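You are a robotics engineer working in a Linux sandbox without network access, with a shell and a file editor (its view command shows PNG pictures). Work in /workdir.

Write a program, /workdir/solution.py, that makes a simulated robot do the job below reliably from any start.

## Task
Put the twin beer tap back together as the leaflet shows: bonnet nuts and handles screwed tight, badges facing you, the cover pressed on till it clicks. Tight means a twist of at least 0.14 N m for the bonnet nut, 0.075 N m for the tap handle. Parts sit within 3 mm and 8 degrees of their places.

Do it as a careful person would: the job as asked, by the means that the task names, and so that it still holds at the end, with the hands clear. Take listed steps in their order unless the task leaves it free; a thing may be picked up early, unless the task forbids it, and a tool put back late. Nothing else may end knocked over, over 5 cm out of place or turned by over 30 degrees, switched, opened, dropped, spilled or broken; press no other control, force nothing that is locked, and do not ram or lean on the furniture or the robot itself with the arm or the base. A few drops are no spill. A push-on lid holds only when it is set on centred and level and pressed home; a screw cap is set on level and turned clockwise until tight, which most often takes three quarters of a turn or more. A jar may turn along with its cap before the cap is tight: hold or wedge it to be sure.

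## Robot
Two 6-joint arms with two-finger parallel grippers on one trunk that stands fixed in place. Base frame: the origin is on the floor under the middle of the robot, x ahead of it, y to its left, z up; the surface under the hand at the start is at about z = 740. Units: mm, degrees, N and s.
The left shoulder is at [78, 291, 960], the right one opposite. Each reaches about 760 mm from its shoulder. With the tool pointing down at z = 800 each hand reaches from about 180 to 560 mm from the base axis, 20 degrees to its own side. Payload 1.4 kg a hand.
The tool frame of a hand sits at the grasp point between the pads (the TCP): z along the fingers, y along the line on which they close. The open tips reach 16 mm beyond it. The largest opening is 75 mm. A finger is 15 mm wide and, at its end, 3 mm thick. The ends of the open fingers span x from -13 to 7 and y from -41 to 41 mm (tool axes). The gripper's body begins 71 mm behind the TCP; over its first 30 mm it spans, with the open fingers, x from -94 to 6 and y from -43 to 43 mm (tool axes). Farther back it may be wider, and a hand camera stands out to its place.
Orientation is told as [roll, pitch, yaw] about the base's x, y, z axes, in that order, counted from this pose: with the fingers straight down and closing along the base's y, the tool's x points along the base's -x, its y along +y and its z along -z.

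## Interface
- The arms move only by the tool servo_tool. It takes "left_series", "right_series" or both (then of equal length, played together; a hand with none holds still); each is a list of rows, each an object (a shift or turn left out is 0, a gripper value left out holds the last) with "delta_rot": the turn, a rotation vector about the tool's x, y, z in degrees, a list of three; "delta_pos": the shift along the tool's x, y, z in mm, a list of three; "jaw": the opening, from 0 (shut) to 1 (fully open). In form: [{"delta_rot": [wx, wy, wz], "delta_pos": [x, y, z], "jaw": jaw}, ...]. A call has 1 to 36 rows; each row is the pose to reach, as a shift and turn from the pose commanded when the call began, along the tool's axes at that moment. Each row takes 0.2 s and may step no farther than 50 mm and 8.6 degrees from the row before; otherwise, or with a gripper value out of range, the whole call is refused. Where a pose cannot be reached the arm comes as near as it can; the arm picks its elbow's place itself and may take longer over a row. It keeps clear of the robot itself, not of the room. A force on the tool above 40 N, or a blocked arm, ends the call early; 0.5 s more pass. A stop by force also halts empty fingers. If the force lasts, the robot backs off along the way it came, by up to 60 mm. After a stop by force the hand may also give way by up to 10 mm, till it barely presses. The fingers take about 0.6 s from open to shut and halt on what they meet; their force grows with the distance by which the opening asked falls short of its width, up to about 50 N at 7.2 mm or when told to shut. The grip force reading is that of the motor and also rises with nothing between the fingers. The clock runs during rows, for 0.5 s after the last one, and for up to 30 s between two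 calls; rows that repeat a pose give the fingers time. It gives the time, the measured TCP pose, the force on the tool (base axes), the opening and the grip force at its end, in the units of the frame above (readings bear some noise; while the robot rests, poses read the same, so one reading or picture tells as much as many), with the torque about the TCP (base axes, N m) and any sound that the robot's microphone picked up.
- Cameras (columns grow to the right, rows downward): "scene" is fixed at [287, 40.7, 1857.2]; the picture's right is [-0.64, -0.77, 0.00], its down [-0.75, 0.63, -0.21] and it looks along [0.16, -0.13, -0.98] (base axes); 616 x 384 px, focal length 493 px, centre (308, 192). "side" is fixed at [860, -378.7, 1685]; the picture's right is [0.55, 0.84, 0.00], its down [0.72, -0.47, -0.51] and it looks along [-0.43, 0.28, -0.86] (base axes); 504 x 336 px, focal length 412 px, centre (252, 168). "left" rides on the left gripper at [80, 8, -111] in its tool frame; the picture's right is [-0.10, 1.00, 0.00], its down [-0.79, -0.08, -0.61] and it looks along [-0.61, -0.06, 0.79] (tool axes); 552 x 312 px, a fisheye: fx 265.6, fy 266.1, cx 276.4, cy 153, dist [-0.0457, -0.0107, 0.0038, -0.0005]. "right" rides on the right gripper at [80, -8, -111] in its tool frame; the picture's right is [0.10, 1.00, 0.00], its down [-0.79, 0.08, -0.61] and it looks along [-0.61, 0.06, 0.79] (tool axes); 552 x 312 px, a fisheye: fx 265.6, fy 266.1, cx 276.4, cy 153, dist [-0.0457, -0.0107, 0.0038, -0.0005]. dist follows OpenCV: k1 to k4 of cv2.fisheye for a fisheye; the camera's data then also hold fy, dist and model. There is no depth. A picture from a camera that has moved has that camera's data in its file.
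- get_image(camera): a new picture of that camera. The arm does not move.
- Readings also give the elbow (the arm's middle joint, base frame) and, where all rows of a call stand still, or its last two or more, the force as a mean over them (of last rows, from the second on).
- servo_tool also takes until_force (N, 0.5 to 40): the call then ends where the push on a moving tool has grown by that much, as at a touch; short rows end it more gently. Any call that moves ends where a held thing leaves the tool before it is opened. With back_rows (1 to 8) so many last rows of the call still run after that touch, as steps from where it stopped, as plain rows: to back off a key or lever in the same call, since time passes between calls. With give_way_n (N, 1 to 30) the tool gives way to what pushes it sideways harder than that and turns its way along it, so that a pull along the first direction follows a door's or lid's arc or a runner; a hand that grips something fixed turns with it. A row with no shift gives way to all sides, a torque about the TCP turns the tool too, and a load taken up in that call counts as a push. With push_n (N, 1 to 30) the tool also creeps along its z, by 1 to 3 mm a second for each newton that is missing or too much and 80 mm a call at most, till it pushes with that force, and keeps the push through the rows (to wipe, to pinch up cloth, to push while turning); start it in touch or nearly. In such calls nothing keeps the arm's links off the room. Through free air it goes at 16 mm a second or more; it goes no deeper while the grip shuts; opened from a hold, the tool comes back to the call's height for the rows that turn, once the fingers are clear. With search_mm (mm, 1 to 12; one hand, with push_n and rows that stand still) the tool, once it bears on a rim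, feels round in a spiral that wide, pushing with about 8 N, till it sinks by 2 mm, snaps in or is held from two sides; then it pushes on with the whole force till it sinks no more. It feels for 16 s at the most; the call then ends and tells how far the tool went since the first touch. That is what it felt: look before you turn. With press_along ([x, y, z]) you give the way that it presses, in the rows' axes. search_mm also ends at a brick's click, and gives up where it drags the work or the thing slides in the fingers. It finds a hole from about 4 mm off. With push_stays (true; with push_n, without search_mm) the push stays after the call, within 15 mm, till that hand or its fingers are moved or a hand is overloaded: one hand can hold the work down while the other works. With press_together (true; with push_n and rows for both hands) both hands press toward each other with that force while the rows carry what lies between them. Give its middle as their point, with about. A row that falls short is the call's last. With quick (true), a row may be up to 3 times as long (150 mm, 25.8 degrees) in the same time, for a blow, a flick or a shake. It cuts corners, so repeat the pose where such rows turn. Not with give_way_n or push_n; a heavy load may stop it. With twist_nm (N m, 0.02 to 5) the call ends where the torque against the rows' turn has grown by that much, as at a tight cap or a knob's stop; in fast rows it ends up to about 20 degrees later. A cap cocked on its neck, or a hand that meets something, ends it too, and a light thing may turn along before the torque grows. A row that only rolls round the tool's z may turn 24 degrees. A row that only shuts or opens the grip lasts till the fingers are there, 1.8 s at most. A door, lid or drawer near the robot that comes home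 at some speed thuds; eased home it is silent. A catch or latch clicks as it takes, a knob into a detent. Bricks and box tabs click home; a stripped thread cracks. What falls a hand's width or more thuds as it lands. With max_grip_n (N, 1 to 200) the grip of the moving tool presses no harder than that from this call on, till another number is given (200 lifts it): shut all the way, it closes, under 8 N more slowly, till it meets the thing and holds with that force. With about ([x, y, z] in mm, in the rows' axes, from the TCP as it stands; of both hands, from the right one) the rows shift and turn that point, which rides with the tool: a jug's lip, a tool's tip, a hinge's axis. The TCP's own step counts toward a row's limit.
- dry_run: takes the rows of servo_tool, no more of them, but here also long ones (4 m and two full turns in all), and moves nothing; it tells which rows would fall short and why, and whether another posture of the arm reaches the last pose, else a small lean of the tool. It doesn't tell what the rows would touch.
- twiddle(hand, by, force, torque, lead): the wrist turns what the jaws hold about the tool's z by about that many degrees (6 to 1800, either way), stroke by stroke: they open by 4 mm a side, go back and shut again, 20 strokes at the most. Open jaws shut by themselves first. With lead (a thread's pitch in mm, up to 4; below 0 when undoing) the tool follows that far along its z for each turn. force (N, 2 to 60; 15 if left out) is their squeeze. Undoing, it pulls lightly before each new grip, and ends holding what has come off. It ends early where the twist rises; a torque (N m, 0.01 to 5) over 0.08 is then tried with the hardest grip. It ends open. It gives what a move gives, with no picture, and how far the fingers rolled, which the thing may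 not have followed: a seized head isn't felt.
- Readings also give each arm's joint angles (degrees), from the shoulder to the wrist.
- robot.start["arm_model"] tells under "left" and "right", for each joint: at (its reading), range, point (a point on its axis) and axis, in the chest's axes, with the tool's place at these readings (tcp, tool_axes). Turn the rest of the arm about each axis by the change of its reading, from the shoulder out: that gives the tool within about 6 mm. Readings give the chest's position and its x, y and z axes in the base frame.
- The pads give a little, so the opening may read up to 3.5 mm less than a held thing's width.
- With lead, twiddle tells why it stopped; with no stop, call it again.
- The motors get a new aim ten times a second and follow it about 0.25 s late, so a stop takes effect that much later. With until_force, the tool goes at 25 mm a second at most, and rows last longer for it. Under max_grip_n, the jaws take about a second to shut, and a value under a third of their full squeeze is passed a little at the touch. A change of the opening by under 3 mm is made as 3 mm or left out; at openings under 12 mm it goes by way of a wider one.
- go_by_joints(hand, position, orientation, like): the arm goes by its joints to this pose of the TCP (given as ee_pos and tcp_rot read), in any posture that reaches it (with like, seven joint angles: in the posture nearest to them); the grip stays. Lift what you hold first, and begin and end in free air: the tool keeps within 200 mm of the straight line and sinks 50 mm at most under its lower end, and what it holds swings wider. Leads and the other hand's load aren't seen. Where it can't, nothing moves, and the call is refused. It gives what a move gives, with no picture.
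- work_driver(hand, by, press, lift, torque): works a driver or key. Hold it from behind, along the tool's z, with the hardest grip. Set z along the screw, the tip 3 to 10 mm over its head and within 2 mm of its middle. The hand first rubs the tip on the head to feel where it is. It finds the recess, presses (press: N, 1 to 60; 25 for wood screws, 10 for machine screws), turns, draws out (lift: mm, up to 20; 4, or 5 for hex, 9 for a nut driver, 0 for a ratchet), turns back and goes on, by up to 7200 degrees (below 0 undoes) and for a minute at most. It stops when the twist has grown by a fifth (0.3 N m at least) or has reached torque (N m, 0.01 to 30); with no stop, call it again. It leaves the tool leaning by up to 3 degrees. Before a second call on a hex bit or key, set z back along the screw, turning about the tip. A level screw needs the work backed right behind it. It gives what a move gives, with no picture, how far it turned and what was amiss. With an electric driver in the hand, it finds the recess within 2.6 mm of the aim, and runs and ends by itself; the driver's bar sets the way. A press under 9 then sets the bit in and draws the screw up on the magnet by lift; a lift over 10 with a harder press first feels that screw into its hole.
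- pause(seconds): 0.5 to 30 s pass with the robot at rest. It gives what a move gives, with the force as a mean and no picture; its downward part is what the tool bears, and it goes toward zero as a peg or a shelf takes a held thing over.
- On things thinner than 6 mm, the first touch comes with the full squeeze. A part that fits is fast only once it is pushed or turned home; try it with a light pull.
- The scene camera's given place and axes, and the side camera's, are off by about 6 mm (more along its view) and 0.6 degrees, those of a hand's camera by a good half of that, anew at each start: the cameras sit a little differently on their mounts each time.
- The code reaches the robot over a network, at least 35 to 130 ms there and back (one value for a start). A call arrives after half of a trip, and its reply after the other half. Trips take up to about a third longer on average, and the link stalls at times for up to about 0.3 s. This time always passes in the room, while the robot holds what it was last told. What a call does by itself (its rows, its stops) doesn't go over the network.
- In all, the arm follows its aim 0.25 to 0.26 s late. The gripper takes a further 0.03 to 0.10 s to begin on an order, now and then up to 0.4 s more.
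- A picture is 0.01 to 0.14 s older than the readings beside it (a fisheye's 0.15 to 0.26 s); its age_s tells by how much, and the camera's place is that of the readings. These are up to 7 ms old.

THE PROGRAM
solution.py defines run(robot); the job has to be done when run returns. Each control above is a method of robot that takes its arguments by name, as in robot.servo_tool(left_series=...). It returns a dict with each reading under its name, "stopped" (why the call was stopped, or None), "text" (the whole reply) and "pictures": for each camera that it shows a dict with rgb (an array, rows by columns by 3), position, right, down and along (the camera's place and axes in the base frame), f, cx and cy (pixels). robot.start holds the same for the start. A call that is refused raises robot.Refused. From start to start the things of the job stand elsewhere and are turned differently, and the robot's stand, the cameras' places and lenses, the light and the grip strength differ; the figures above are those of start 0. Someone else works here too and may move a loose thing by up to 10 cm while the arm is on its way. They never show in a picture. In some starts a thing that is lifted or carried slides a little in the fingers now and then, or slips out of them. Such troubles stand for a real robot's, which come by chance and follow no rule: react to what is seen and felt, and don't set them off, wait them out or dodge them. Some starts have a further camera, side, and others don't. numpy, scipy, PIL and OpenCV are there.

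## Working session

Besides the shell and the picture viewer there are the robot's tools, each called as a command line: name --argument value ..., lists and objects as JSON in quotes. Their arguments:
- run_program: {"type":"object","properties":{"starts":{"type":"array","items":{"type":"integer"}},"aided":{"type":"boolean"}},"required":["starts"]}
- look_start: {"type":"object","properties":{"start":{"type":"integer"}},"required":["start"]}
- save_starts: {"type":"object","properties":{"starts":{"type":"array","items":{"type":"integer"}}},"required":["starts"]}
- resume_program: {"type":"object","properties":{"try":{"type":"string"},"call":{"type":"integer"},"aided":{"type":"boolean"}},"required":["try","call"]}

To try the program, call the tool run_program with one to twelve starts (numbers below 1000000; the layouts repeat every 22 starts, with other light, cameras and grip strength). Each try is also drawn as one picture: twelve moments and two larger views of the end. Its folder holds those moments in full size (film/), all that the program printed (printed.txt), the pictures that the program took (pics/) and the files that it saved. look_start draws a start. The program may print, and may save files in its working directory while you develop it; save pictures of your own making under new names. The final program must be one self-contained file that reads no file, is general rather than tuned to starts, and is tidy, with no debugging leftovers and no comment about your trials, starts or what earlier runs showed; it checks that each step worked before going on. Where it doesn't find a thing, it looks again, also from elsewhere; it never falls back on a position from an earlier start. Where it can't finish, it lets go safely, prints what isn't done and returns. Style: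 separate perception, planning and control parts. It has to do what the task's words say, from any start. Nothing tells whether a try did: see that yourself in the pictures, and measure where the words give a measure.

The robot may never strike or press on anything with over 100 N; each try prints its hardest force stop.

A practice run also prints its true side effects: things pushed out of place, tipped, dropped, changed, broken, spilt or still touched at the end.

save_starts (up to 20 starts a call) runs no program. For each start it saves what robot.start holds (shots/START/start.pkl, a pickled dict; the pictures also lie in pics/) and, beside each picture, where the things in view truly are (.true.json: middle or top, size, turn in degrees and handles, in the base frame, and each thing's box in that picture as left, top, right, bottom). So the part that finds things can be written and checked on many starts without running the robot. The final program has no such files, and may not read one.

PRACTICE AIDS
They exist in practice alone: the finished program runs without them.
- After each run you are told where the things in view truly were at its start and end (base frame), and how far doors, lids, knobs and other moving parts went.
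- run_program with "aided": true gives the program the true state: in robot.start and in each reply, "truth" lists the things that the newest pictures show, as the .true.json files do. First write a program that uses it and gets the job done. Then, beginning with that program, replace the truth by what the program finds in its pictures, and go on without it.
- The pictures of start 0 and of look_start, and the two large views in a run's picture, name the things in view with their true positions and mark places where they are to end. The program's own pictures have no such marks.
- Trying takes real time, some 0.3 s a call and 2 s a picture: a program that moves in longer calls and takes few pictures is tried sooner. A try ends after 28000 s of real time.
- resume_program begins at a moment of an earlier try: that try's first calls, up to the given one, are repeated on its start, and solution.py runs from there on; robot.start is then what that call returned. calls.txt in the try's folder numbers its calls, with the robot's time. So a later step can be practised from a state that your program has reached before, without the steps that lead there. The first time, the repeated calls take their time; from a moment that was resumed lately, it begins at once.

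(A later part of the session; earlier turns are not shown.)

```bash
cd /workdir && cat src/a_geometry.py src/b_models.py
```

```text
import itertools
import math
from functools import cached_property, lru_cache

import cv2
import numpy as np
from scipy.sparse.csgraph import dijkstra
from scipy.spatial import ConvexHull
from scipy.spatial.transform import Rotation

# ----------------------------------------------------------------------------
# Geometry: frames, the arms' kinematics, solids
# ----------------------------------------------------------------------------

EX, EY, UP = np.eye(3)
TOOL_DOWN = np.diag([-1.0, 1.0, -1.0])
SIDES = ("left", "right")


def first(items):
    return items[0]


def unit(v):
    v = np.asarray(v, float)
    return v / (np.linalg.norm(v, axis=-1, keepdims=True) + 1e-12)


def norm(v):
    return float(np.linalg.norm(v))


def cross(a, b):
    return np.array([a[1] * b[2] - a[2] * b[1], a[2] * b[0] - a[0] * b[2], a[0] * b[1] - a[1] * b[0]])


def rotation(vector):
    """The matrix of a rotation vector given in degrees."""
    return cv2.Rodrigues(np.radians(np.asarray(vector, float)))[0]


def turn_of(matrix):
    """The rotation vector, in degrees, of a matrix."""
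    return np.degrees(Rotation.from_matrix(matrix).as_rotvec())


def rx(a):
    c, s = math.cos(math.radians(a)), math.sin(math.radians(a))
    return np.array([[1, 0, 0], [0, c, -s], [0, s, c]])


def ry(a):
    c, s = math.cos(math.radians(a)), math.sin(math.radians(a))
    return np.array([[c, 0, s], [0, 1, 0], [-s, 0, c]])


def rz(a):
    c, s = math.cos(math.radians(a)), math.sin(math.radians(a))
    return np.array([[c, -s, 0], [s, c, 0], [0, 0, 1]])


def wrap(a):
    return (a + 180.0) % 360.0 - 180.0


def heading(v):
    return math.degrees(math.atan2(v[1], v[0]))


def angle(a, b):
    return math.degrees(math.acos(max(-1.0, min(1.0, float(unit(a) @ unit(b))))))


def swing(a, b):
    """The shortest rotation that takes direction a to direction b."""
    axis = cross(unit(a), unit(b))
    if norm(axis) < 1e-6:
        axis = cross(a, EX if abs(unit(a)[0]) < 0.7 else EY)
    return rotation(unit(axis) * angle(a, b))


class Pose:
    """A place p and an orientation R; `a @ b` chains poses, `a(points)` maps points."""

    __slots__ = ("p", "R")

    def __init__(self, p=(0, 0, 0), R=np.eye(3)):
        self.p, self.R = np.array(p, float), R

    def __matmul__(self, other):
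        return Pose(self.p + self.R @ other.p, self.R @ other.R)

    def __call__(self, points):
        return np.asarray(points, float) @ self.R.T + self.p

    @property
    def inv(self):
        return Pose(-self.R.T @ self.p, self.R.T)

    @property
    def axis(self):
        return self.R[:, 2]

    def shifted(self, shift):
        return Pose(self.p + shift, self.R)

    def turned(self, R, about=None):
        about = self.p if about is None else about
        return Pose(about + R @ (self.p - about), R @ self.R)

    def toward(self, other, share):
        return Pose(self.p + share * (other.p - self.p), rotation(share * turn_of(other.R @ self.R.T)) @ self.R)


def leaning(yaw, lean):
    """Tool orientation that faces `yaw` and leans forward by `lean` from straight down."""
    return rz(yaw) @ ry(-lean) @ TOOL_DOWN


UPPER_ARM, FOREARM, FOREARM_BEND, WRIST, HAND, CRANK = 264.0, 252.25, 13.75, 73.8, 166.4, 44.0
JOINT_LOW = np.array([-148.0, -88.0, 20.0, -88.0, 2.0, -118.0])
JOINT_HIGH = np.array([173.0, 118.0, 175.0, 88.0, 178.0, 118.0])


def sign_of(side):
    return 1.0 if side == "left" else -1.0


def shoulder(side):
    return np.array([60.0, 300.0 * sign_of(side), 960.0])


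def arm_chain(q, side):
    """The tool's pose and the points shoulder, elbow, wrist pitch, wrist yaw at joint angles q."""
    s = sign_of(side)
    H = rz(-s * q[0])
    pitch = q[1] + q[2] + q[3]
    points = [shoulder(side) + 20.0 * H[:, 0]]
    for length, a in ((UPPER_ARM, q[1]), (FOREARM, q[1] + q[2] - FOREARM_BEND), (WRIST, pitch)):
        points.append(points[-1] + length * (math.sin(math.radians(a)) * H[:, 0] + math.cos(math.radians(a)) * UP))
    R = H @ ry(pitch - 180) @ rx(s * (q[4] - 90)) @ TOOL_DOWN @ rz(-s * q[5])
    return Pose(points[-1] + HAND * R[:, 2] + CRANK * R[:, 0], R), np.array(points)


def forward(q, side):
    return arm_chain(q, side)[0]


def inverse(pose, side):
    """Joint angles for a tool pose, or None if it is farther than the arm is long."""
    s = sign_of(side)
    w = pose.p - HAND * pose.R[:, 2] - CRANK * pose.R[:, 0] - shoulder(side)
    yaw = heading(w)
    M = rz(-yaw) @ pose.R
    pitch = math.atan2(M[0, 2], M[2, 2]) % (2 * math.pi)
    c, n = math.cos(pitch), math.sin(pitch)
    roll = math.atan2(n * M[2, 1] - c * M[0, 1], c * M[0, 0] - n * M[2, 0])
    out, up = math.hypot(w[0], w[1]) - 20.0 - WRIST * n, w[2] - WRIST * c
    cos_elbow = (out * out + up * up - UPPER_ARM ** 2 - FOREARM ** 2) / (2 * UPPER_ARM * FOREARM)
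    if abs(cos_elbow) > 1:
        return None
    elbow = math.acos(cos_elbow)
    lift = math.atan2(out, up) - math.atan2(FOREARM * math.sin(elbow), UPPER_ARM + FOREARM * cos_elbow)
    sideways = math.asin(max(-1.0, min(1.0, M[1, 2])))
    q = np.degrees([0.0, lift, elbow, pitch - lift - elbow, s * sideways, -s * roll])
    return q + [-s * yaw, 0, FOREARM_BEND, -FOREARM_BEND, 90, 0]


def jacobian(q, side, point):
    """How a point that rides with the tool moves (mm) and how the tool turns (degrees) for each joint's degree."""
    pose = forward(q, side)
    nudged = [forward(q + 0.01 * axis, side) for axis in np.eye(6)]
    return np.array([np.r_[n(point) - pose(point), turn_of(n.R @ pose.R.T)] for n in nudged]).T / 0.01


def joint_room(q):
    """Degrees left to the nearest joint limit."""
    return -99.0 if q is None else float(min((q - JOINT_LOW).min(), (JOINT_HIGH - q).min()))


def hull_planes(points):
    planes = ConvexHull(points).equations
    return planes[np.unique(planes.round(4), axis=0, return_index=True)[1]]


def circle(count):
    a = np.arange(count) * 2 * np.pi / count
    return np.stack([np.cos(a), np.sin(a), 0 * a], 1)


def line_points(a, b, step):
    count = max(1, round(norm(b - a) / step))
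    return a + ((np.arange(count) + 0.5) / count)[:, None] * (b - a), np.tile(unit(b - a), (count, 1))


class Box:
    """A box between two corners; its edges show in pictures unless step is None."""

    def __init__(self, low, high, step=4.0, solid=True, top_only=False):
        low, high = np.minimum(low, high).astype(float), np.maximum(low, high).astype(float)
        corners = np.array([[x, y, z] for x in (low[0], high[0]) for y in (low[1], high[1]) for z in (low[2], high[2])])
        self.hulls = [corners] if solid else []
        self.solids = [hull_planes(hull) for hull in self.hulls]
        lines = [line_points(corners[i], corners[i | bit], step) for i in range(8) for bit in (1, 2, 4)
                 if step and not i & bit and (i & 1 or not top_only)]
        self.lines = [np.concatenate(part) for part in zip(*lines)] if lines else [np.zeros((0, 3))] * 2

    def edges(self, eye):
        return self.lines


class Turned:
    """A turned solid. The profile's (radius, height) points run from the foot outward and up to the top."""

    def __init__(self, profile, pose=Pose(), step=2.5, smooth=(), solid=True):
        self.profile, self.pose, self.step = np.array(profile, float), pose, step
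        self.runs = np.diff(self.profile, axis=0)
        self.normals = unit(self.runs[:, ::-1] * [1, -1])
        self.hulls = []
        if solid:
            rising = np.flatnonzero(self.runs[:, 1] > 0)
            for group in np.split(rising, np.flatnonzero(np.diff(rising) > 1) + 1):
                levels = self.profile[group[0]:group[-1] + 2]
                self.hulls.append(pose(np.concatenate([circle(12) * r + z * UP for r, z in levels])))
        self.solids = [hull_planes(hull) for hull in self.hulls]
        rings = [(k, circle(max(12, round(2 * np.pi * self.profile[k, 0] / step))))
                 for k in range(1, len(self.profile) - 1)] if step else []
        self.index = np.concatenate([np.full(len(ring), k) for k, ring in rings] or [np.zeros(0, int)])
        self.outward = np.concatenate([ring for _, ring in rings] or [np.zeros((0, 3))])
        self.points = self.outward * self.profile[self.index, :1] + self.profile[self.index, 1:] * UP
        self.sharp = ~np.isin(self.index, smooth)

    def edges(self, eye):
        """Points and tangents of the creases and the outline as seen from `eye`."""
        if not self.step:
            return self.points, self.points
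        eye = self.pose.inv(eye)
        sight = eye - self.points
        sight = np.stack([(sight * self.outward).sum(1), sight[:, 2]], 1)
        below = (sight * self.normals[self.index - 1]).sum(1) > 0
        above = (sight * self.normals[self.index]).sum(1) > 0
        keep = (below != above) | (below & above & self.sharp)
        points, tangents = [self.points[keep]], [self.outward[keep][:, [1, 0, 2]] * [-1, 1, 0]]
        distance, bearing = math.hypot(eye[0], eye[1]) + 1e-9, math.atan2(eye[1], eye[0])
        for start, run, (nr, nz) in zip(self.profile, self.runs, self.normals):
            graze = (nr * start[0] - nz * (eye[2] - start[1])) / (nr * distance) if nr > 0.2 else 2.0
            if abs(graze) < 1 and norm(run) > 0.6 * self.step:
                for a in (bearing + math.acos(graze), bearing - math.acos(graze)):
                    plane = np.array([[math.cos(a), math.sin(a), 0], [0, 0, 1]])
                    line = line_points(start @ plane, (start + run) @ plane, self.step)
                    points.append(line[0])
                    tangents.append(line[1])
        return self.pose(np.concatenate(points)), np.concatenate(tangents) @ self.pose.R.T


def rod(radius, low, high, pose=Pose(), **options):
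    return Turned([(0, low), (radius, low), (radius, high), (0, high)], pose, **options)


class Solids:
    """A set of convex solids, each given by its planes."""

    def __init__(self, solids):
        self.list = list(solids)
        self.planes = np.concatenate(self.list or [np.array([[0, 0, 1, 1e6]])]).astype(np.float32)
        self.starts = np.cumsum([0] + [len(s) for s in self.list[:-1]])

    def distance(self, points):
        """For each point, no more than its distance to the nearest solid; negative inside."""
        heights = self.planes[:, :3] @ np.asarray(points, np.float32).T + self.planes[:, 3:]
        return np.maximum.reduceat(heights, self.starts, axis=0).min(0)

    def hide(self, points, eye, shrink=0.3):
        """Which points cannot be seen from `eye`."""
        at_point = self.planes[:, :3] @ np.asarray(points, np.float32).T + self.planes[:, 3:] + shrink
        at_eye = (self.planes[:, :3] @ np.asarray(eye, np.float32) + self.planes[:, 3] + shrink)[:, None]
        crossing = at_point / (at_point - at_eye + 1e-9)
        enter = np.where(at_point > 0, np.where(at_eye > 0, 2.0, crossing), 0.0)
        leave = np.where(at_eye > 0, crossing, 1.0)
        enter = np.maximum.reduceat(enter, self.starts, axis=0)
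        return (enter < np.minimum(np.minimum.reduceat(leave, self.starts, axis=0), 1.0)).any(0)


def moved_solids(solids, pose):
    moved = []
    for planes in solids:
        normals = planes[:, :3] @ pose.R.T
        moved.append(np.column_stack([normals, planes[:, 3] - normals @ pose.p]))
    return moved


class Fixed:
    """A shape as a piece of a larger one."""

    def __init__(self, shape, pose):
        self.shape, self.pose = shape, pose
        self.hulls, self.solids = [pose(hull) for hull in shape.hulls], moved_solids(shape.solids, pose)

    def edges(self, eye):
        points, tangents = self.shape.edges(self.pose, eye)
        return self.pose(points), tangents @ self.pose.R.T


class Shape:
    """A rigid thing made of boxes and turned solids."""

    def __init__(self, *pieces):
        self.pieces = pieces
        self.hulls = [hull for piece in pieces for hull in piece.hulls]
        self.solids = [solid for piece in pieces for solid in piece.solids]
        self.body = Solids(self.solids)
        corners = np.concatenate(self.hulls)
        self.middle = (corners.min(0) + corners.max(0)) / 2

    def edges(self, pose, eye):
        """The edge points and tangents, in the shape's own frame, that it does not hide itself."""
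        eye = pose.inv(eye)
        points, tangents = (np.concatenate(part) for part in zip(*(piece.edges(eye) for piece in self.pieces)))
        seen = ~self.body.hide(points, eye)
        return points[seen], tangents[seen]

    def at(self, pose):
        """The planes of its solids when it has this pose."""
        return moved_solids(self.solids, pose)


# ----------------------------------------------------------------------------
# Models: the tap, the boards, the parts and the hands (mm)
# ----------------------------------------------------------------------------

TABLE, PLATE_TOP, BOARD_TOP = 740.0, 6.0, 10.0
NECK_X, TAP_Y, NECK_TOP, BOSS_TOP, SOCKET_TOP = -75.0, 70.0, 98.0, 102.8, 102.2


def on_table(x, y, yaw):
    return Pose((x, y, TABLE), rz(yaw))


def tap_shape():
    """The bare tap. Its frame lies on the table under the brass boss; the spouts point along -x."""
    pieces = [Box((-56, -110, 0), (40, 110, PLATE_TOP - 0.4), 6, top_only=True),
              Turned([(0, -105), (19.9, -105), (23.8, -101), (23.8, 101), (19.9, 105), (0, 105)],
                     Pose((0, 0, 61.8), rx(90)), 5, smooth=(1, 4)),
              Turned([(21.7, 77), (21.7, 95.7), (17.2, 95.7)]),
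              Turned([(17.2, 95.7), (17.2, BOSS_TOP), (0, BOSS_TOP)], step=2)]
    for s in (1, -1):
        y = s * TAP_Y
        barrel, neck = Pose((0, y, 61.8), ry(90)), Pose((NECK_X, y, 0))
        pieces += [Box((-20, s * 28.5, PLATE_TOP - 0.4), (20, s * 43.7, 47)),
                   Box((-8.9, y - 11.6, 62), (8.9, y + 11.6, SOCKET_TOP), 2.5),
                   Box((-3.4, y - 6.6, SOCKET_TOP - 1), (3.4, y + 6.6, SOCKET_TOP), 2, solid=False, top_only=True),
                   Turned([(0, -39.2), (15, -39.2), (17.6, -36.6), (17.6, -10), (0, -10)], barrel, 4, smooth=(1,)),
                   Turned([(0, -101), (10.2, -101), (13.4, -97.8), (13.4, -10), (0, -10)], barrel, 3),
                   rod(6.5, -133, -100, barrel, step=None), rod(6, 14.6, 50, Pose((-127.2, y, 0)), step=4),
                   Turned([(12.3, 62), (12.3, 88.5), (0, 88.5)], neck, smooth=(1,)),
                   Turned([(12.3, 88.5), (12.8, 88.5), (12.8, NECK_TOP), (9.4, NECK_TOP), (9.4, 95)], neck, 2)]
    return Shape(*pieces)


def board_shape(s):
    """A parts board; s is 1 for the one on the left. The blocks stand on the far side, +x."""
    return Shape(Box((-75, -115, 0), (75, 115, BOARD_TOP), 7), Box((27, -14, BOARD_TOP), (53, 14, 38)),
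                 Box((33.5, -75 * s - 15, BOARD_TOP), (46.5, -75 * s + 15, 26)),
                 rod(3, BOARD_TOP, 20, Pose((40, 75 * s, 0)), step=None))


TAP = tap_shape()
BOARDS = {"left": board_shape(1), "right": board_shape(-1)}
LEAFLET = np.array([(x, y, z) for x, z in ((-12, 0), (180, 275), (205, 275), (205, 0)) for y in (-222, 222)])

OWN, OTHER, UNSURE, MIRROR = 1, -1, 0, 2


class Kind:
    """A kind of part. Its frame lies at its foot, with z along its axis."""

    either_way = False

    def __init__(self, name, shape, radius, height):
        self.name, self.shape, self.radius, self.height = name, shape, radius, height


class LooseKind(Kind):
    """A turned part that may lie anywhere. `looks` tells how each stretch of its profile shows `colour`."""

    def __init__(self, name, profile, looks, colour, count, smooth=(), either_way=False):
        body = Turned(profile, step=1.5, smooth=smooth)
        super().__init__(name, Shape(body), *body.profile.max(0))
        self.body, self.colour, self.count, self.either_way = body, colour, count, either_way
        self.spread = max(7.0, self.height / 5)
        step, patches = math.sqrt(self.radius * (self.radius + self.height) / 22), []
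        for start, run, (outward, upward), look in zip(body.profile, body.runs, body.normals, looks):
            rows = max(1, round(norm(run) / step))
            for r, z in start + run * ((np.arange(rows) + 0.5) / rows)[:, None]:
                ring = circle(max(6, round(2 * np.pi * r / step)))
                area = 2 * np.pi * r * norm(run) / rows / len(ring)
                patches += [np.r_[way * r + UP * (z - self.height / 2), way * outward + UP * upward, area, look] for way in ring]
        patches = np.array(patches, np.float32)
        self.points, self.normals, self.areas, self.looks = patches[:, :3], patches[:, 3:6], patches[:, 6], patches[:, 7]

    def radius_at(self, z):
        outer = self.body.profile[self.body.profile[:, 0] > 0.6 * self.radius]
        return float(np.interp(z, outer[:, 1], outer[:, 0]))


COVER = LooseKind("cover", [(0, 0), (21.8, 0), (21.8, 10.8), (18.8, 14), (0, 14)], [OWN] * 4, "grey", 1)
SEAT_RING = LooseKind("seat ring", [(0, 0), (5.3, 0), (8.9, 0), (8.9, 11.8), (5.3, 11.8), (0, 11.8)],
                      [UNSURE, OWN, OWN, OWN, UNSURE], "white", 2, either_way=True)
FRICTION_RING = LooseKind("friction ring", [(0, 0), (7.3, 0), (10.3, 0), (10.3, 8.5), (4.3, 8.5), (0, 8.5)],
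                          [UNSURE, OWN, OWN, OWN, UNSURE], "red", 2)
NUT = LooseKind("bonnet nut", [(0, 0), (13.7, 0), (17, 0), (17, 32.8), (15, 35), (5, 35), (0, 35)],
                [OWN, MIRROR, MIRROR, MIRROR, MIRROR, UNSURE], "grey", 2)
HANDLE = LooseKind("handle", [(0, 0), (4.2, 0), (7.8, 0), (7.8, 15), (7.2, 15), (11.5, 80), (8.5, 84), (0, 86)],
                   [UNSURE, UNSURE, OTHER, UNSURE, OWN, OWN, OWN], "black", 2, smooth=(4, 5, 6))
LOOSE_KINDS = (COVER, SEAT_RING, FRICTION_RING, NUT, HANDLE)
LEVER = Kind("ball lever", Shape(Box((-5, -2.2, 0), (5, 2.2, 25), 1.5),
                                 Turned([(0, 24), (6, 24), (7, 28), (9, 28), (9, 32), (4, 32), (4, 72), (0, 72)],
                                        step=1.5, smooth=(1, 2))), 9, 72)
BADGE = Kind("badge", Shape(Box((-2.5, -6, 0), (2.5, 6, 18), 1.0),
                            rod(25, -4, 4, Pose((0, 0, 42), ry(90)), step=2.0)), 25, 67)


def racked(kind, side):
    """Where a lever or a badge stands on its board."""
    return Pose((40, 0, 12)) if kind is LEVER else Pose((40, -75 * sign_of(side), BOARD_TOP))


SEAT_HEIGHTS = {COVER: 96.0, SEAT_RING: 93.2, LEVER: 79.2, FRICTION_RING: 113.8, NUT: 92.0, HANDLE: 139.0, BADGE: 86.5}
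STEM_TOP, BALL = SEAT_HEIGHTS[LEVER] + LEVER.height, np.array([0.0, 0.0, 29.0])
ENTRY_HEIGHTS = {COVER: BOSS_TOP, SEAT_RING: NECK_TOP, LEVER: SEAT_HEIGHTS[SEAT_RING] + SEAT_RING.height,
                 FRICTION_RING: STEM_TOP, NUT: STEM_TOP, HANDLE: STEM_TOP, BADGE: SOCKET_TOP}
THREAD_LENGTH, THREAD_PITCH = 4.2, 1.4


def seat_of(kind, side):
    """Where a part belongs, in the tap's frame."""
    y = 0.0 if kind is COVER else TAP_Y * sign_of(side)
    return Pose((0.0 if kind in (COVER, BADGE) else NECK_X, y, SEAT_HEIGHTS[kind]))


FINGER_TIP = 16.3
FINGER_BACK = np.array([[5.9, 3.3, 16.3], [6.0, 3.9, 10.4], [6.2, 5.3, 2.4], [6.3, 6.5, -5.6], [6.5, 8.1, -13.6],
                        [6.7, 12.1, -23.6], [6.9, 16.0, -33.6], [7.1, 19.9, -43.6]])
FINGER_SLOPE = np.array([[-6.2, -0.4, 10.4], [-15.5, 0.0, 2.4], [-24.8, 0.5, -8.6], [-37.4, 1.3, -23.6],
                         [-50.2, 2.0, -38.6]])
FINGER_LEVELS = np.array([[16.3, -4.0, 6.0, 3.3], [2.4, -15.5, 6.2, 5.3], [-13.6, -29.0, 6.5, 8.1],
                          [-43.6, -55.0, 7.0, 20.0], [-71.0, -85.0, 7.0, 25.0]])


def finger_outline(width):
    """Edge points and tangents of both fingers that show in the hand's own camera."""
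    lines = []
    for chain in (FINGER_BACK, FINGER_SLOPE, np.array([[5.9, 0.0, FINGER_TIP], [5.9, 3.0, FINGER_TIP]])):
        for s in (1, -1):
            corners = (chain + [0, width / 2, 0]) * [1, s, 1]
            lines += [line_points(a, b, min(2.0, norm(b - a) / 3)) for a, b in zip(corners, corners[1:])]
    return [np.concatenate(part) for part in zip(*lines)]


def finger_corners(level, width, s):
    z, slope, back, thick = level
    return [(x, s * (width / 2 + y), z) for x, y in ((slope, 0), (back, 0), (back, thick), (slope, 0.6 * thick))]


def hand_solids(width):
    """The fingers and the palm in the tool frame."""
    solids = Box((-94, -50, -101), (8, 50, -69)).solids
    for s in (1, -1):
        for a, b in zip(FINGER_LEVELS, FINGER_LEVELS[1:]):
            solids.append(hull_planes(np.array(finger_corners(a, width, s) + finger_corners(b, width, s))))
    return solids
```

```bash
cd /workdir && cat src/m_paths.py src/n_grasps.py src/p_arm.py
```

```text
# ----------------------------------------------------------------------------
# Planning: clearance and paths
# ----------------------------------------------------------------------------

@lru_cache(maxsize=64)
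def finger_balls(width):
    """Balls (x, y, z, radius) in the tool frame that stand for the two fingers."""
    balls = []
    for z in (15.3, 11, 6, 0, -7, -15, -25, -36, -48, -60):
        slope, back, thick = (np.interp(-z, -FINGER_LEVELS[:, 0], FINGER_LEVELS[:, k]) for k in (1, 2, 3))
        radius = min(thick / 2, 17.0 - z)
        for x in np.linspace(slope + radius, back - radius, 3 if z > 5 else 4):
            balls += [(x, s * (width / 2 + thick / 2), z, radius) for s in (1, -1)]
    return np.array(balls)


def palm_balls(side):
    palm = [(x, y, -86, 16) for x in (-80, -56, -32, -8) for y in (-31, 0, 31)]
    back = [(x, y, -120, 24) for x in (-75, -44, -13) for y in (-36, 0, 36)]
    camera = [(x, 8 * sign_of(side), z, r) for x, z, r in ((25, -122, 12), (45, -122, 12), (65, -122, 14), (86, -119, 22))]
    return np.array(palm + back + camera, float)


def link_balls(joints, side):
    """The tool's pose, and balls in the base frame that stand for the forearm and the wrist."""
    tool, (_, elbow, pitch, yaw) = arm_chain(joints, side)
    balls = [np.r_[elbow + share * (pitch - elbow), 42] for share in (0, 0.25, 0.5, 0.75, 1)]
    return tool, np.array(balls + [np.r_[yaw, 45], np.r_[yaw + 0.5 * (yaw - pitch), 42], np.r_[yaw + 35 * tool.axis, 42]])


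def upper_arm_balls(joints, side):
    root, elbow = arm_chain(joints, side)[1][:2]
    return np.array([np.r_[root + share * (elbow - root), 40] for share in (0.3, 0.55, 0.8)])


def placed(balls, pose):
    return np.column_stack([pose(balls[:, :3]), balls[:, 3]])


STAND = Box((-400, -440, 0), (160, 440, 865), None).solids + [
    solid for side in SIDES for solid in rod(72, -100, 55, Pose(shoulder(side)), step=None).solids]


class Room:
    """Everything that one hand has to keep clear of."""

    def __init__(self, solids, balls=np.zeros((0, 4))):
        self.solids, self.balls = Solids(list(solids) + STAND), balls

    def gap(self, balls, table=True):
        """The least distance between these balls and anything in the room."""
        gaps = self.solids.distance(balls[:, :3])
        if table:
            gaps = np.minimum(gaps, balls[:, 2] - TABLE)
        if len(self.balls):
            between = np.linalg.norm(balls[:, None, :3] - self.balls[:, :3], axis=2) - self.balls[:, 3]
            gaps = np.minimum(gaps, between.min(1))
        return float((gaps - balls[:, 3]).min())


JOINT_LEVERS = np.array([8.0, 8.0, 6.0, 5.0, 4.0, 2.5])


def joint_way(a, b):
    return norm((a - b) * JOINT_LEVERS)


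def between(a, b, step):
    count = max(1, math.ceil(joint_way(a, b) / step))
    return [a + (b - a) * (k + 1) / count for k in range(count)]


def find_path(start, goal, gap_at, side, margin=22.0):
    """Joint-space corners from start to goal along which gap_at stays roomy; None if there is no such path."""
    ends = [(joints, gap_at(joints)) for joints in (start, goal)]

    def clear(joints):
        need = min([margin] + [gap - 2 + 0.15 * joint_way(joints, end) for end, gap in ends])
        return gap_at(joints) >= need

    nodes, random = [start, goal], np.random.default_rng(0)
    for end in (start, goal):
        pose = forward(end, side)
        inward = unit((shoulder(side) - pose.p) * [1, 1, 0])
        nodes += [inverse(pose.shifted(UP * up + inward * back), side)
                  for up, back in ((40, 0), (90, 0), (150, 0), (60, 60), (120, 100), (200, 100), (0, 100))]
    nodes += [start + random.uniform() * (goal - start) + random.normal(0, 1, 6) * [12, 20, 15, 20, 10, 10]
              - [0, 15, 0, 0, 0, 0] for _ in range(40)]
    nodes = nodes[:2] + [joints for joints in nodes[2:] if joint_room(joints) > 3 and clear(joints)]
    cost = np.array([[joint_way(a, b) + 30 for b in nodes] for a in nodes])
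    checked = set()
    for _ in range(150):
        route, before = [1], dijkstra(cost, indices=0, return_predecessors=True)[1]
        while route[0] > 0:
            route.insert(0, before[route[0]])
        if route[0] < 0:
            return None
        for a, b in zip(route, route[1:]):
            if (a, b) not in checked and not all(map(clear, between(nodes[a], nodes[b], 20))):
                cost[a, b] = cost[b, a] = np.inf
                break
            checked.add((a, b))
        else:
            return [nodes[k] for k in route]
    return None


def view_pose(mount, target, yaw, lean, distance, upward=14.0):
    """The tool pose from which the hand's camera sees a target beyond the fingertips."""
    sight = mount.R @ [0, -math.sin(math.radians(upward)), math.cos(math.radians(upward))]
    R = leaning(yaw, lean)
    return Pose(target - R @ (mount.p + distance * sight), R)


# ----------------------------------------------------------------------------
# Planning: grasps
# ----------------------------------------------------------------------------

TIP_PINCH, DEEP_PINCH = np.array([1.5, 0.0, 11.8]), np.array([-1.0, 0.0, 8.0])


class Grasp:
    """The tool's pose in a part's frame, the width that the fingers meet, and how much worse than the best it is.

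    The part's points `centred` come to lie midway between the fingers as they close.
    """

    def __init__(self, height, R, width, cost=0.0, pinch=TIP_PINCH, centred=((0, 0, -10), (0, 0, 10))):
        self.pose, self.width, self.cost = Pose((0, 0, height), R) @ Pose(-pinch), width, cost
        self.centred = np.array(centred) + UP * height


def grasps_of(kind):
    leans = np.arange(-130.0, 131, 10)
    if kind is HANDLE:
        return [Grasp(height, leaning(0, lean), width, cost)
                for height, width, cost in ((11, 16, 0.0), (32, 17.5, 0.6), (50, 20, 0.9)) for lean in leans if abs(lean) > 45]
    if kind is LEVER:
        return [Grasp(52, leaning(spin, lean), 8, lean / 60, DEEP_PINCH) for spin in range(0, 180, 10) for lean in range(0, 71, 10)]
    if kind is BADGE:
        rims = [Grasp(42, rx(roll) @ leaning(0, lean), 50, abs(roll) / 90 + abs(lean) / 90, DEEP_PINCH, (4 * EX, -4 * EX))
                for roll in range(-60, 61, 10) for lean in range(-10, 91, 10)]
        faces = [Grasp(42, rx(roll) @ leaning(spin, 0), 8, 0.6 + abs(roll) / 120, DEEP_PINCH, (9 * EY, -9 * EY, 9 * UP))
                 for roll in range(-90, 91, 10) for spin in (90, -90)]
        return rims + faces
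    height, pinch = {COVER: (9.3, TIP_PINCH), SEAT_RING: (11, TIP_PINCH), FRICTION_RING: (8.3, TIP_PINCH), NUT: (21, DEEP_PINCH)}[kind]
    return [Grasp(height, leaning(0, lean), 2 * kind.radius, abs(lean) / 60, pinch) for lean in leans]


def symmetries_of(kind, flips):
    """The changes of a part's pose that leave it as it is."""
    spins = [Pose(R=rz(spin)) for spin in range(0, 360, 360 if kind is BADGE else 180 if kind is LEVER else 10)]
    return spins + [Pose((0, 0, kind.height), rx(180)) @ spin for spin in spins if kind.either_way and flips]


GRASPS = {kind: grasps_of(kind) for kind in LOOSE_KINDS + (LEVER, BADGE)}
HAND_CORNERS = np.array([(86, 0, -119), (-85, 45, -80), (-85, -45, -80), (0, 50, -75), (0, -50, -75), (44, 0, -200)])


class Hold:
    """A hand at a part: the tool's pose, the way out from there, the opening on that way, and how awkward it all is."""

    def __init__(self, side, grasp, tool, way, opening, cost):
        self.side, self.grasp, self.tool, self.way, self.opening, self.cost = side, grasp, tool, way, opening, cost


class Reach:
    """Rates the poses of one hand in a room."""

    def __init__(self, survey, side, room):
        self.survey, self.side, self.room, self.palm = survey, side, room, palm_balls(side)

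    def posture(self, tool):
        """How awkward the arm is with the tool like this, leaving the fingers aside; infinite if it cannot be."""
        joints = self.survey.joints_for(self.side, tool)
        if joint_room(joints) < 4:
            return np.inf
        gap = self.room.gap(np.concatenate([placed(self.palm, tool), link_balls(joints, self.side)[1]]))
        if gap < 6:
            return np.inf
        return 5 / joint_room(joints) + 6 / gap + ((joints[4] - 90) / 70) ** 2 + (joints[5] / 130) ** 2

    def finger_gap(self, tool, width):
        return self.room.gap(placed(finger_balls(width), tool))

    def blind(self, grasp, tool):
        """Whether something stands between the hand's camera and the foot of the part."""
        eye, foot = tool((80, 8 * sign_of(self.side), -111)), (tool @ grasp.pose.inv).p
        return self.room.solids.hide([foot + 45 * unit(eye - foot)], eye, shrink=-9.0)[0]

    def hold(self, grasp, tool, rise, slanting):
        """The best way in and out for this grasp; `slanting` also allows the one along the fingers."""
        cost = self.posture(tool)
        ways = [UP * rise] + [rise * unit(0.4 * UP - tool.axis)] * slanting
        for extra, way in zip((0.0, 1.0), ways if cost < np.inf else ()):
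            line = [tool.shifted(way * share) for share in (0, 0.15, 0.35, 0.6, 1)]
            for slack, price in ((16, 0.0), (8, 1.0)):
                if all(self.finger_gap(pose, grasp.width + slack) > 0.8 for pose in line):
                    worst = max(cost, self.posture(line[-1]), self.posture(line[-2]))
                    if worst < np.inf:
                        worst += extra + price + 2 * self.blind(grasp, line[2])
                        return Hold(self.side, grasp, tool, way, grasp.width + slack - 2, worst)
        return None

    def holds(self, part, rise, slanting=False, flips=True, grasps=None):
        """For each grasp that works on this part, its best Hold."""
        frames, found = [part.pose @ symmetry for symmetry in symmetries_of(part.kind, flips)], {}
        places, turns = np.array([frame.p for frame in frames]), np.array([frame.R for frame in frames])
        for grasp in GRASPS[part.kind] if grasps is None else grasps:
            corners = places[:, None] + grasp.pose(HAND_CORNERS) @ turns.transpose(0, 2, 1)
            wrist = np.linalg.norm(corners[:, -1] - shoulder(self.side), axis=1)
            likely = np.flatnonzero((corners[..., 2].min(1) > TABLE + 22) & (wrist < 600))
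            rated = sorted((self.posture(frames[k] @ grasp.pose), k) for k in likely)
            options = (self.hold(grasp, frames[k] @ grasp.pose, rise, slanting) for cost, k in rated if cost < np.inf)
            options = list(itertools.islice(filter(None, options), 4))
            if options:
                found[grasp] = min(options, key=lambda hold: hold.cost)
        return found

    def from_above(self, place, pinch, width, sweep):
        """The cost and pose of the best tool that has its point `pinch` at a place and can turn to and fro about it."""
        options = [(np.inf, None)]
        for lean, turn in itertools.product(range(0, 61, 5), range(-60, 61, 15)):
            tool = Pose(place, leaning(heading(place - shoulder(self.side)) + turn, lean)) @ Pose(-pinch)
            poses = [tool.turned(rz(a), place) for a in np.linspace(sweep / 2, -sweep / 2, 5 if sweep else 1)]
            cost = lean / 40
            for pose in poses + [poses[0].shifted(45 * UP)]:
                if cost < min(options, key=first)[0]:
                    cost = max(cost, lean / 40 + self.posture(pose)) if self.finger_gap(pose, width) > 0.8 else np.inf
            options.append((cost, tool))
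        return min(options, key=first)


def cheapest_pair(picks, places, fitting=True):
    """The cost of the best grasp that works at both ends, with its two Holds."""
    pairs = [(picks[grasp].cost + places[grasp].cost + grasp.cost * fitting, picks[grasp], places[grasp])
             for grasp in picks if grasp in places]
    return min(pairs, key=first, default=(np.inf, None, None))


class Routes:
    """The ways to take one part and set it elsewhere. A route is a cost and the Holds at its two ends."""

    def __init__(self, survey, sides, room, part):
        self.survey, self.room, self.part = survey, room, part
        self.reaches = [Reach(survey, side, room) for side in sides]
        self.picks = [reach.holds(part, 45, slanting=part.kind in LOOSE_KINDS) for reach in self.reaches]

    def to(self, pose, rise, fitting=True):
        goal = Part(self.part.kind, pose)
        return min((cheapest_pair(picks, reach.holds(goal, rise, flips=False, grasps=picks), fitting)
                    for reach, picks in zip(self.reaches, self.picks)), key=first)

    def to_seat(self, side):
        kind = self.part.kind
        return self.to(self.survey.pose("tap") @ seat_of(kind, side), ENTRY_HEIGHTS[kind] - SEAT_HEIGHTS[kind] + 15)

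    def to_table(self, side):
        """The best route to a free spot, and an attitude, from which the part is easier to take to its seat."""
        seat = (self.survey.pose("tap") @ seat_of(self.part.kind, side)).p
        hand = min((reach.side for reach in self.reaches), key=lambda hand: norm(seat - shoulder(hand)))
        routes = [(np.inf, None, None)]
        for rank, spot in enumerate(free_spots(self.survey, self.room, self.part.kind, hand)):
            for extra, pose in rest_choices(self.part.kind, spot, hand):
                cost, pick, place = self.to(pose, 35, fitting=False)
                routes.append((cost + extra + 0.3 * rank, pick, place))
        return min(routes, key=first)


def free_spots(survey, room, kind, hand, count=4):
    """Points on the bare table, with room round them, where this hand works at ease."""
    points = np.array(grid(np.arange(230.0, 560, 15), np.arange(-560.0, 560, 15), TABLE))
    gaps = room.solids.distance(points + 3 * UP) - kind.height / 2
    offsets = points[:, :2] - shoulder(hand)[:2]
    costs = np.abs(np.linalg.norm(offsets, axis=1) - 370) / 100 + np.abs(points[:, 1]) / 600 + 60 / np.maximum(gaps, 1)
    costs[gaps < 25] = np.inf
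    spots = []
    while len(spots) < count and costs.min() < np.inf:
        spots.append(points[np.argmin(costs)])
        costs[np.linalg.norm(points - spots[-1], axis=1) < 70] = np.inf
    return spots


def rest_choices(kind, spot, hand):
    """(extra cost, pose) of a part that stands at a spot, or lies there with its top toward the hand's shoulder."""
    frames = frames_along(np.array([rz(turn) @ unit((shoulder(hand) - spot) * [1, 1, 0]) for turn in (0, 25, -25)]))
    lying = [(1.5 + 0.3 * bool(k), Pose(spot + kind.radius * UP - R[:, 2] * kind.height / 2, R)) for k, R in enumerate(frames)]
    return [(0.0, Pose(spot))] * (kind is not HANDLE) + lying * (kind is not COVER)


# ----------------------------------------------------------------------------
# Control: one arm
# ----------------------------------------------------------------------------

class Trouble(Exception):
    """A step did not work out."""


class NoWay(Trouble):
    """No free path leads there; nothing has moved."""


class Hopeless(Trouble):
    """Another try would not help."""


class Arm:
    """Moves one arm to true poses, by way of the survey's estimate of its errors."""

    STIFFNESS = np.array([320.0, 320.0, 320.0, 18.0, 17.0, 17.0])

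    def __init__(self, robot, side, survey):
        self.robot, self.side, self.survey = robot, side, survey
        self.read(robot.start)
        self.aim = self.reading
        self.load, self.lag = np.zeros((0, 4)), np.zeros(6)

    def read(self, reply):
        roll, pitch, yaw = reply[self.side + "_tcp_rot"]
        self.reply = reply
        self.reading = Pose(reply[self.side + "_ee_pos"], rz(yaw) @ ry(pitch) @ rx(roll) @ TOOL_DOWN)
        self.joints = inverse(self.reading, self.side)
        self.width = float(reply[self.side + "_grip_width"])
        self.force = np.array(reply[self.side + "_ft_force"], float)
        self.torque = np.array(reply[self.side + "_ft_torque"], float)
        self.survey.moved(self.side, self.joints)

    @property
    def pose(self):
        return self.survey.tool(self.side, self.joints)

    def heard(self, sound):
        return any(sound in line for line in self.reply["text"].splitlines() if "heard" in line)

    def balls(self, joints=None, width=None):
        """Balls round the arm, the hand and its load when the joints read like this."""
        joints = self.joints if joints is None else joints
        hand = np.concatenate([finger_balls(self.width if width is None else width), palm_balls(self.side), self.load])
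        return np.concatenate([placed(hand, self.survey.tool(self.side, joints)), link_balls(joints, self.side)[1]])

    def body(self):
        return np.concatenate([self.balls(), upper_arm_balls(self.joints, self.side)])

    def send(self, aims, opening=None, **options):
        """Runs through poses as the arm reads them; tells why it stopped early, if it did."""
        count = math.ceil(max(norm(aims[0].p - self.aim.p) / 45, norm(turn_of(aims[0].R @ self.aim.R.T)) / 8))
        aims = [self.aim.toward(aims[0], k / count) for k in range(1, count)] + list(aims)
        rows = [{"delta_pos": self.aim.inv(aim.p).tolist(), "delta_rot": turn_of(self.aim.R.T @ aim.R).tolist()}
                for aim in aims]
        if opening is not None:
            rows[0]["jaw"] = min(1.0, opening / 75.0)
        self.read(self.robot.servo_tool(**{self.side + "_series": rows}, **options))
        stopped = self.reply["stopped"] or ("out of reach" if "out of reach" in self.reply["text"] else None)
        self.aim, self.lag = (self.reading, np.zeros(6)) if stopped else (aims[-1], self.lag)
        trace(self, aims, opening, options)  # DBG
        return stopped

    def travel(self, goal, room, opening=None):
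        """Goes through free air to the pose where the joints read `goal`."""
        hand = np.concatenate([finger_balls(max(self.width, opening or 0)), palm_balls(self.side), self.load])

        def gap_at(joints):
            balls = np.concatenate([placed(hand, self.survey.tool(self.side, joints)), link_balls(joints, self.side)[1]])
            return min(room.gap(balls), (balls[:, 2] - balls[:, 3]).min() - TABLE - NUT.height + 10)

        corners = find_path(self.joints, goal, gap_at, self.side)
        if corners is None:
            raise NoWay("there is no free way for the %s hand" % self.side)
        aims, last = [], self.aim
        for a, b in zip(corners, corners[1:]):
            steps = [forward(joints, self.side) for joints in between(a, b, 5)]
            for pose, following in zip(steps, steps[1:] + [None]):
                if following is None or norm(following.p - last.p) > 40 or norm(turn_of(following.R @ last.R.T)) > 7.5:
                    aims.append(last := pose)
        aims.append(last)
        for start in range(0, len(aims), 36):
            if self.send(aims[start:start + 36], opening):
                raise Trouble("the %s hand was stopped on its way" % self.side)

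    def joints_for(self, pose):
        joints = self.survey.joints_for(self.side, pose)
        if joint_room(joints) < -1:
            raise Trouble("the %s hand cannot reach that far" % self.side)
        return joints

    def aim_for(self, pose, push=None, point=None):
        """What to command so that the tool has this pose and, as its joints give, pushes so at a point."""
        joints = self.joints_for(pose)
        if push is not None:
            levers = jacobian(joints, self.side, pose.inv(point))[:3] * math.degrees(1e-3)
            joints = joints + np.degrees(levers.T @ push / self.STIFFNESS)
        return forward(joints - self.lag, self.side)

    def glide(self, pose, step=12.0, opening=None, **options):
        """Goes to a pose in a straight line, by `step` millimetres a row."""
        goal = self.aim_for(pose)
        count = max(norm(goal.p - self.aim.p) / step, norm(turn_of(goal.R @ self.aim.R.T)) / 6, 1)
        count = min(math.ceil(count), 35)
        aims = [self.aim.toward(goal, (k + 1) / count) for k in range(count)]
        return self.send(aims + [goal], opening, **options)

    def move(self, pose, within=2.0, **options):
        """Glides to a pose through free air and makes up for what the joints lag behind."""
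        for _ in range(3):
            if self.glide(pose, **options):
                raise Trouble("the %s hand met something" % self.side)
            miss = norm(self.pose.p - pose.p)
            self.lag += (self.joints - inverse(self.aim, self.side) - self.lag) * (1.0 if miss > 5 else 0.5)
            if miss < within:
                break

    def grip(self, opening, force=200):
        self.send([self.aim] * 2, opening, max_grip_n=force)

    def picture(self):
        picture = Picture(self.side, self.robot.get_image(camera=self.side)["pictures"][self.side])
        picture.joints, picture.width = self.joints, self.width
        self.survey.mounts.setdefault(self.side, self.reading.inv @ picture.given)
        self.survey.place(picture)
        for s in (1, -1):
            corners = [corner for level in FINGER_LEVELS for corner in finger_corners(level, self.width, s)]
            picture.cover(picture.tool(corners), 3)
        picture.cover(picture.tool(grid(np.linspace(-94, 8, 5), np.linspace(-60, 60, 9), -62)), 3)
        return picture
```

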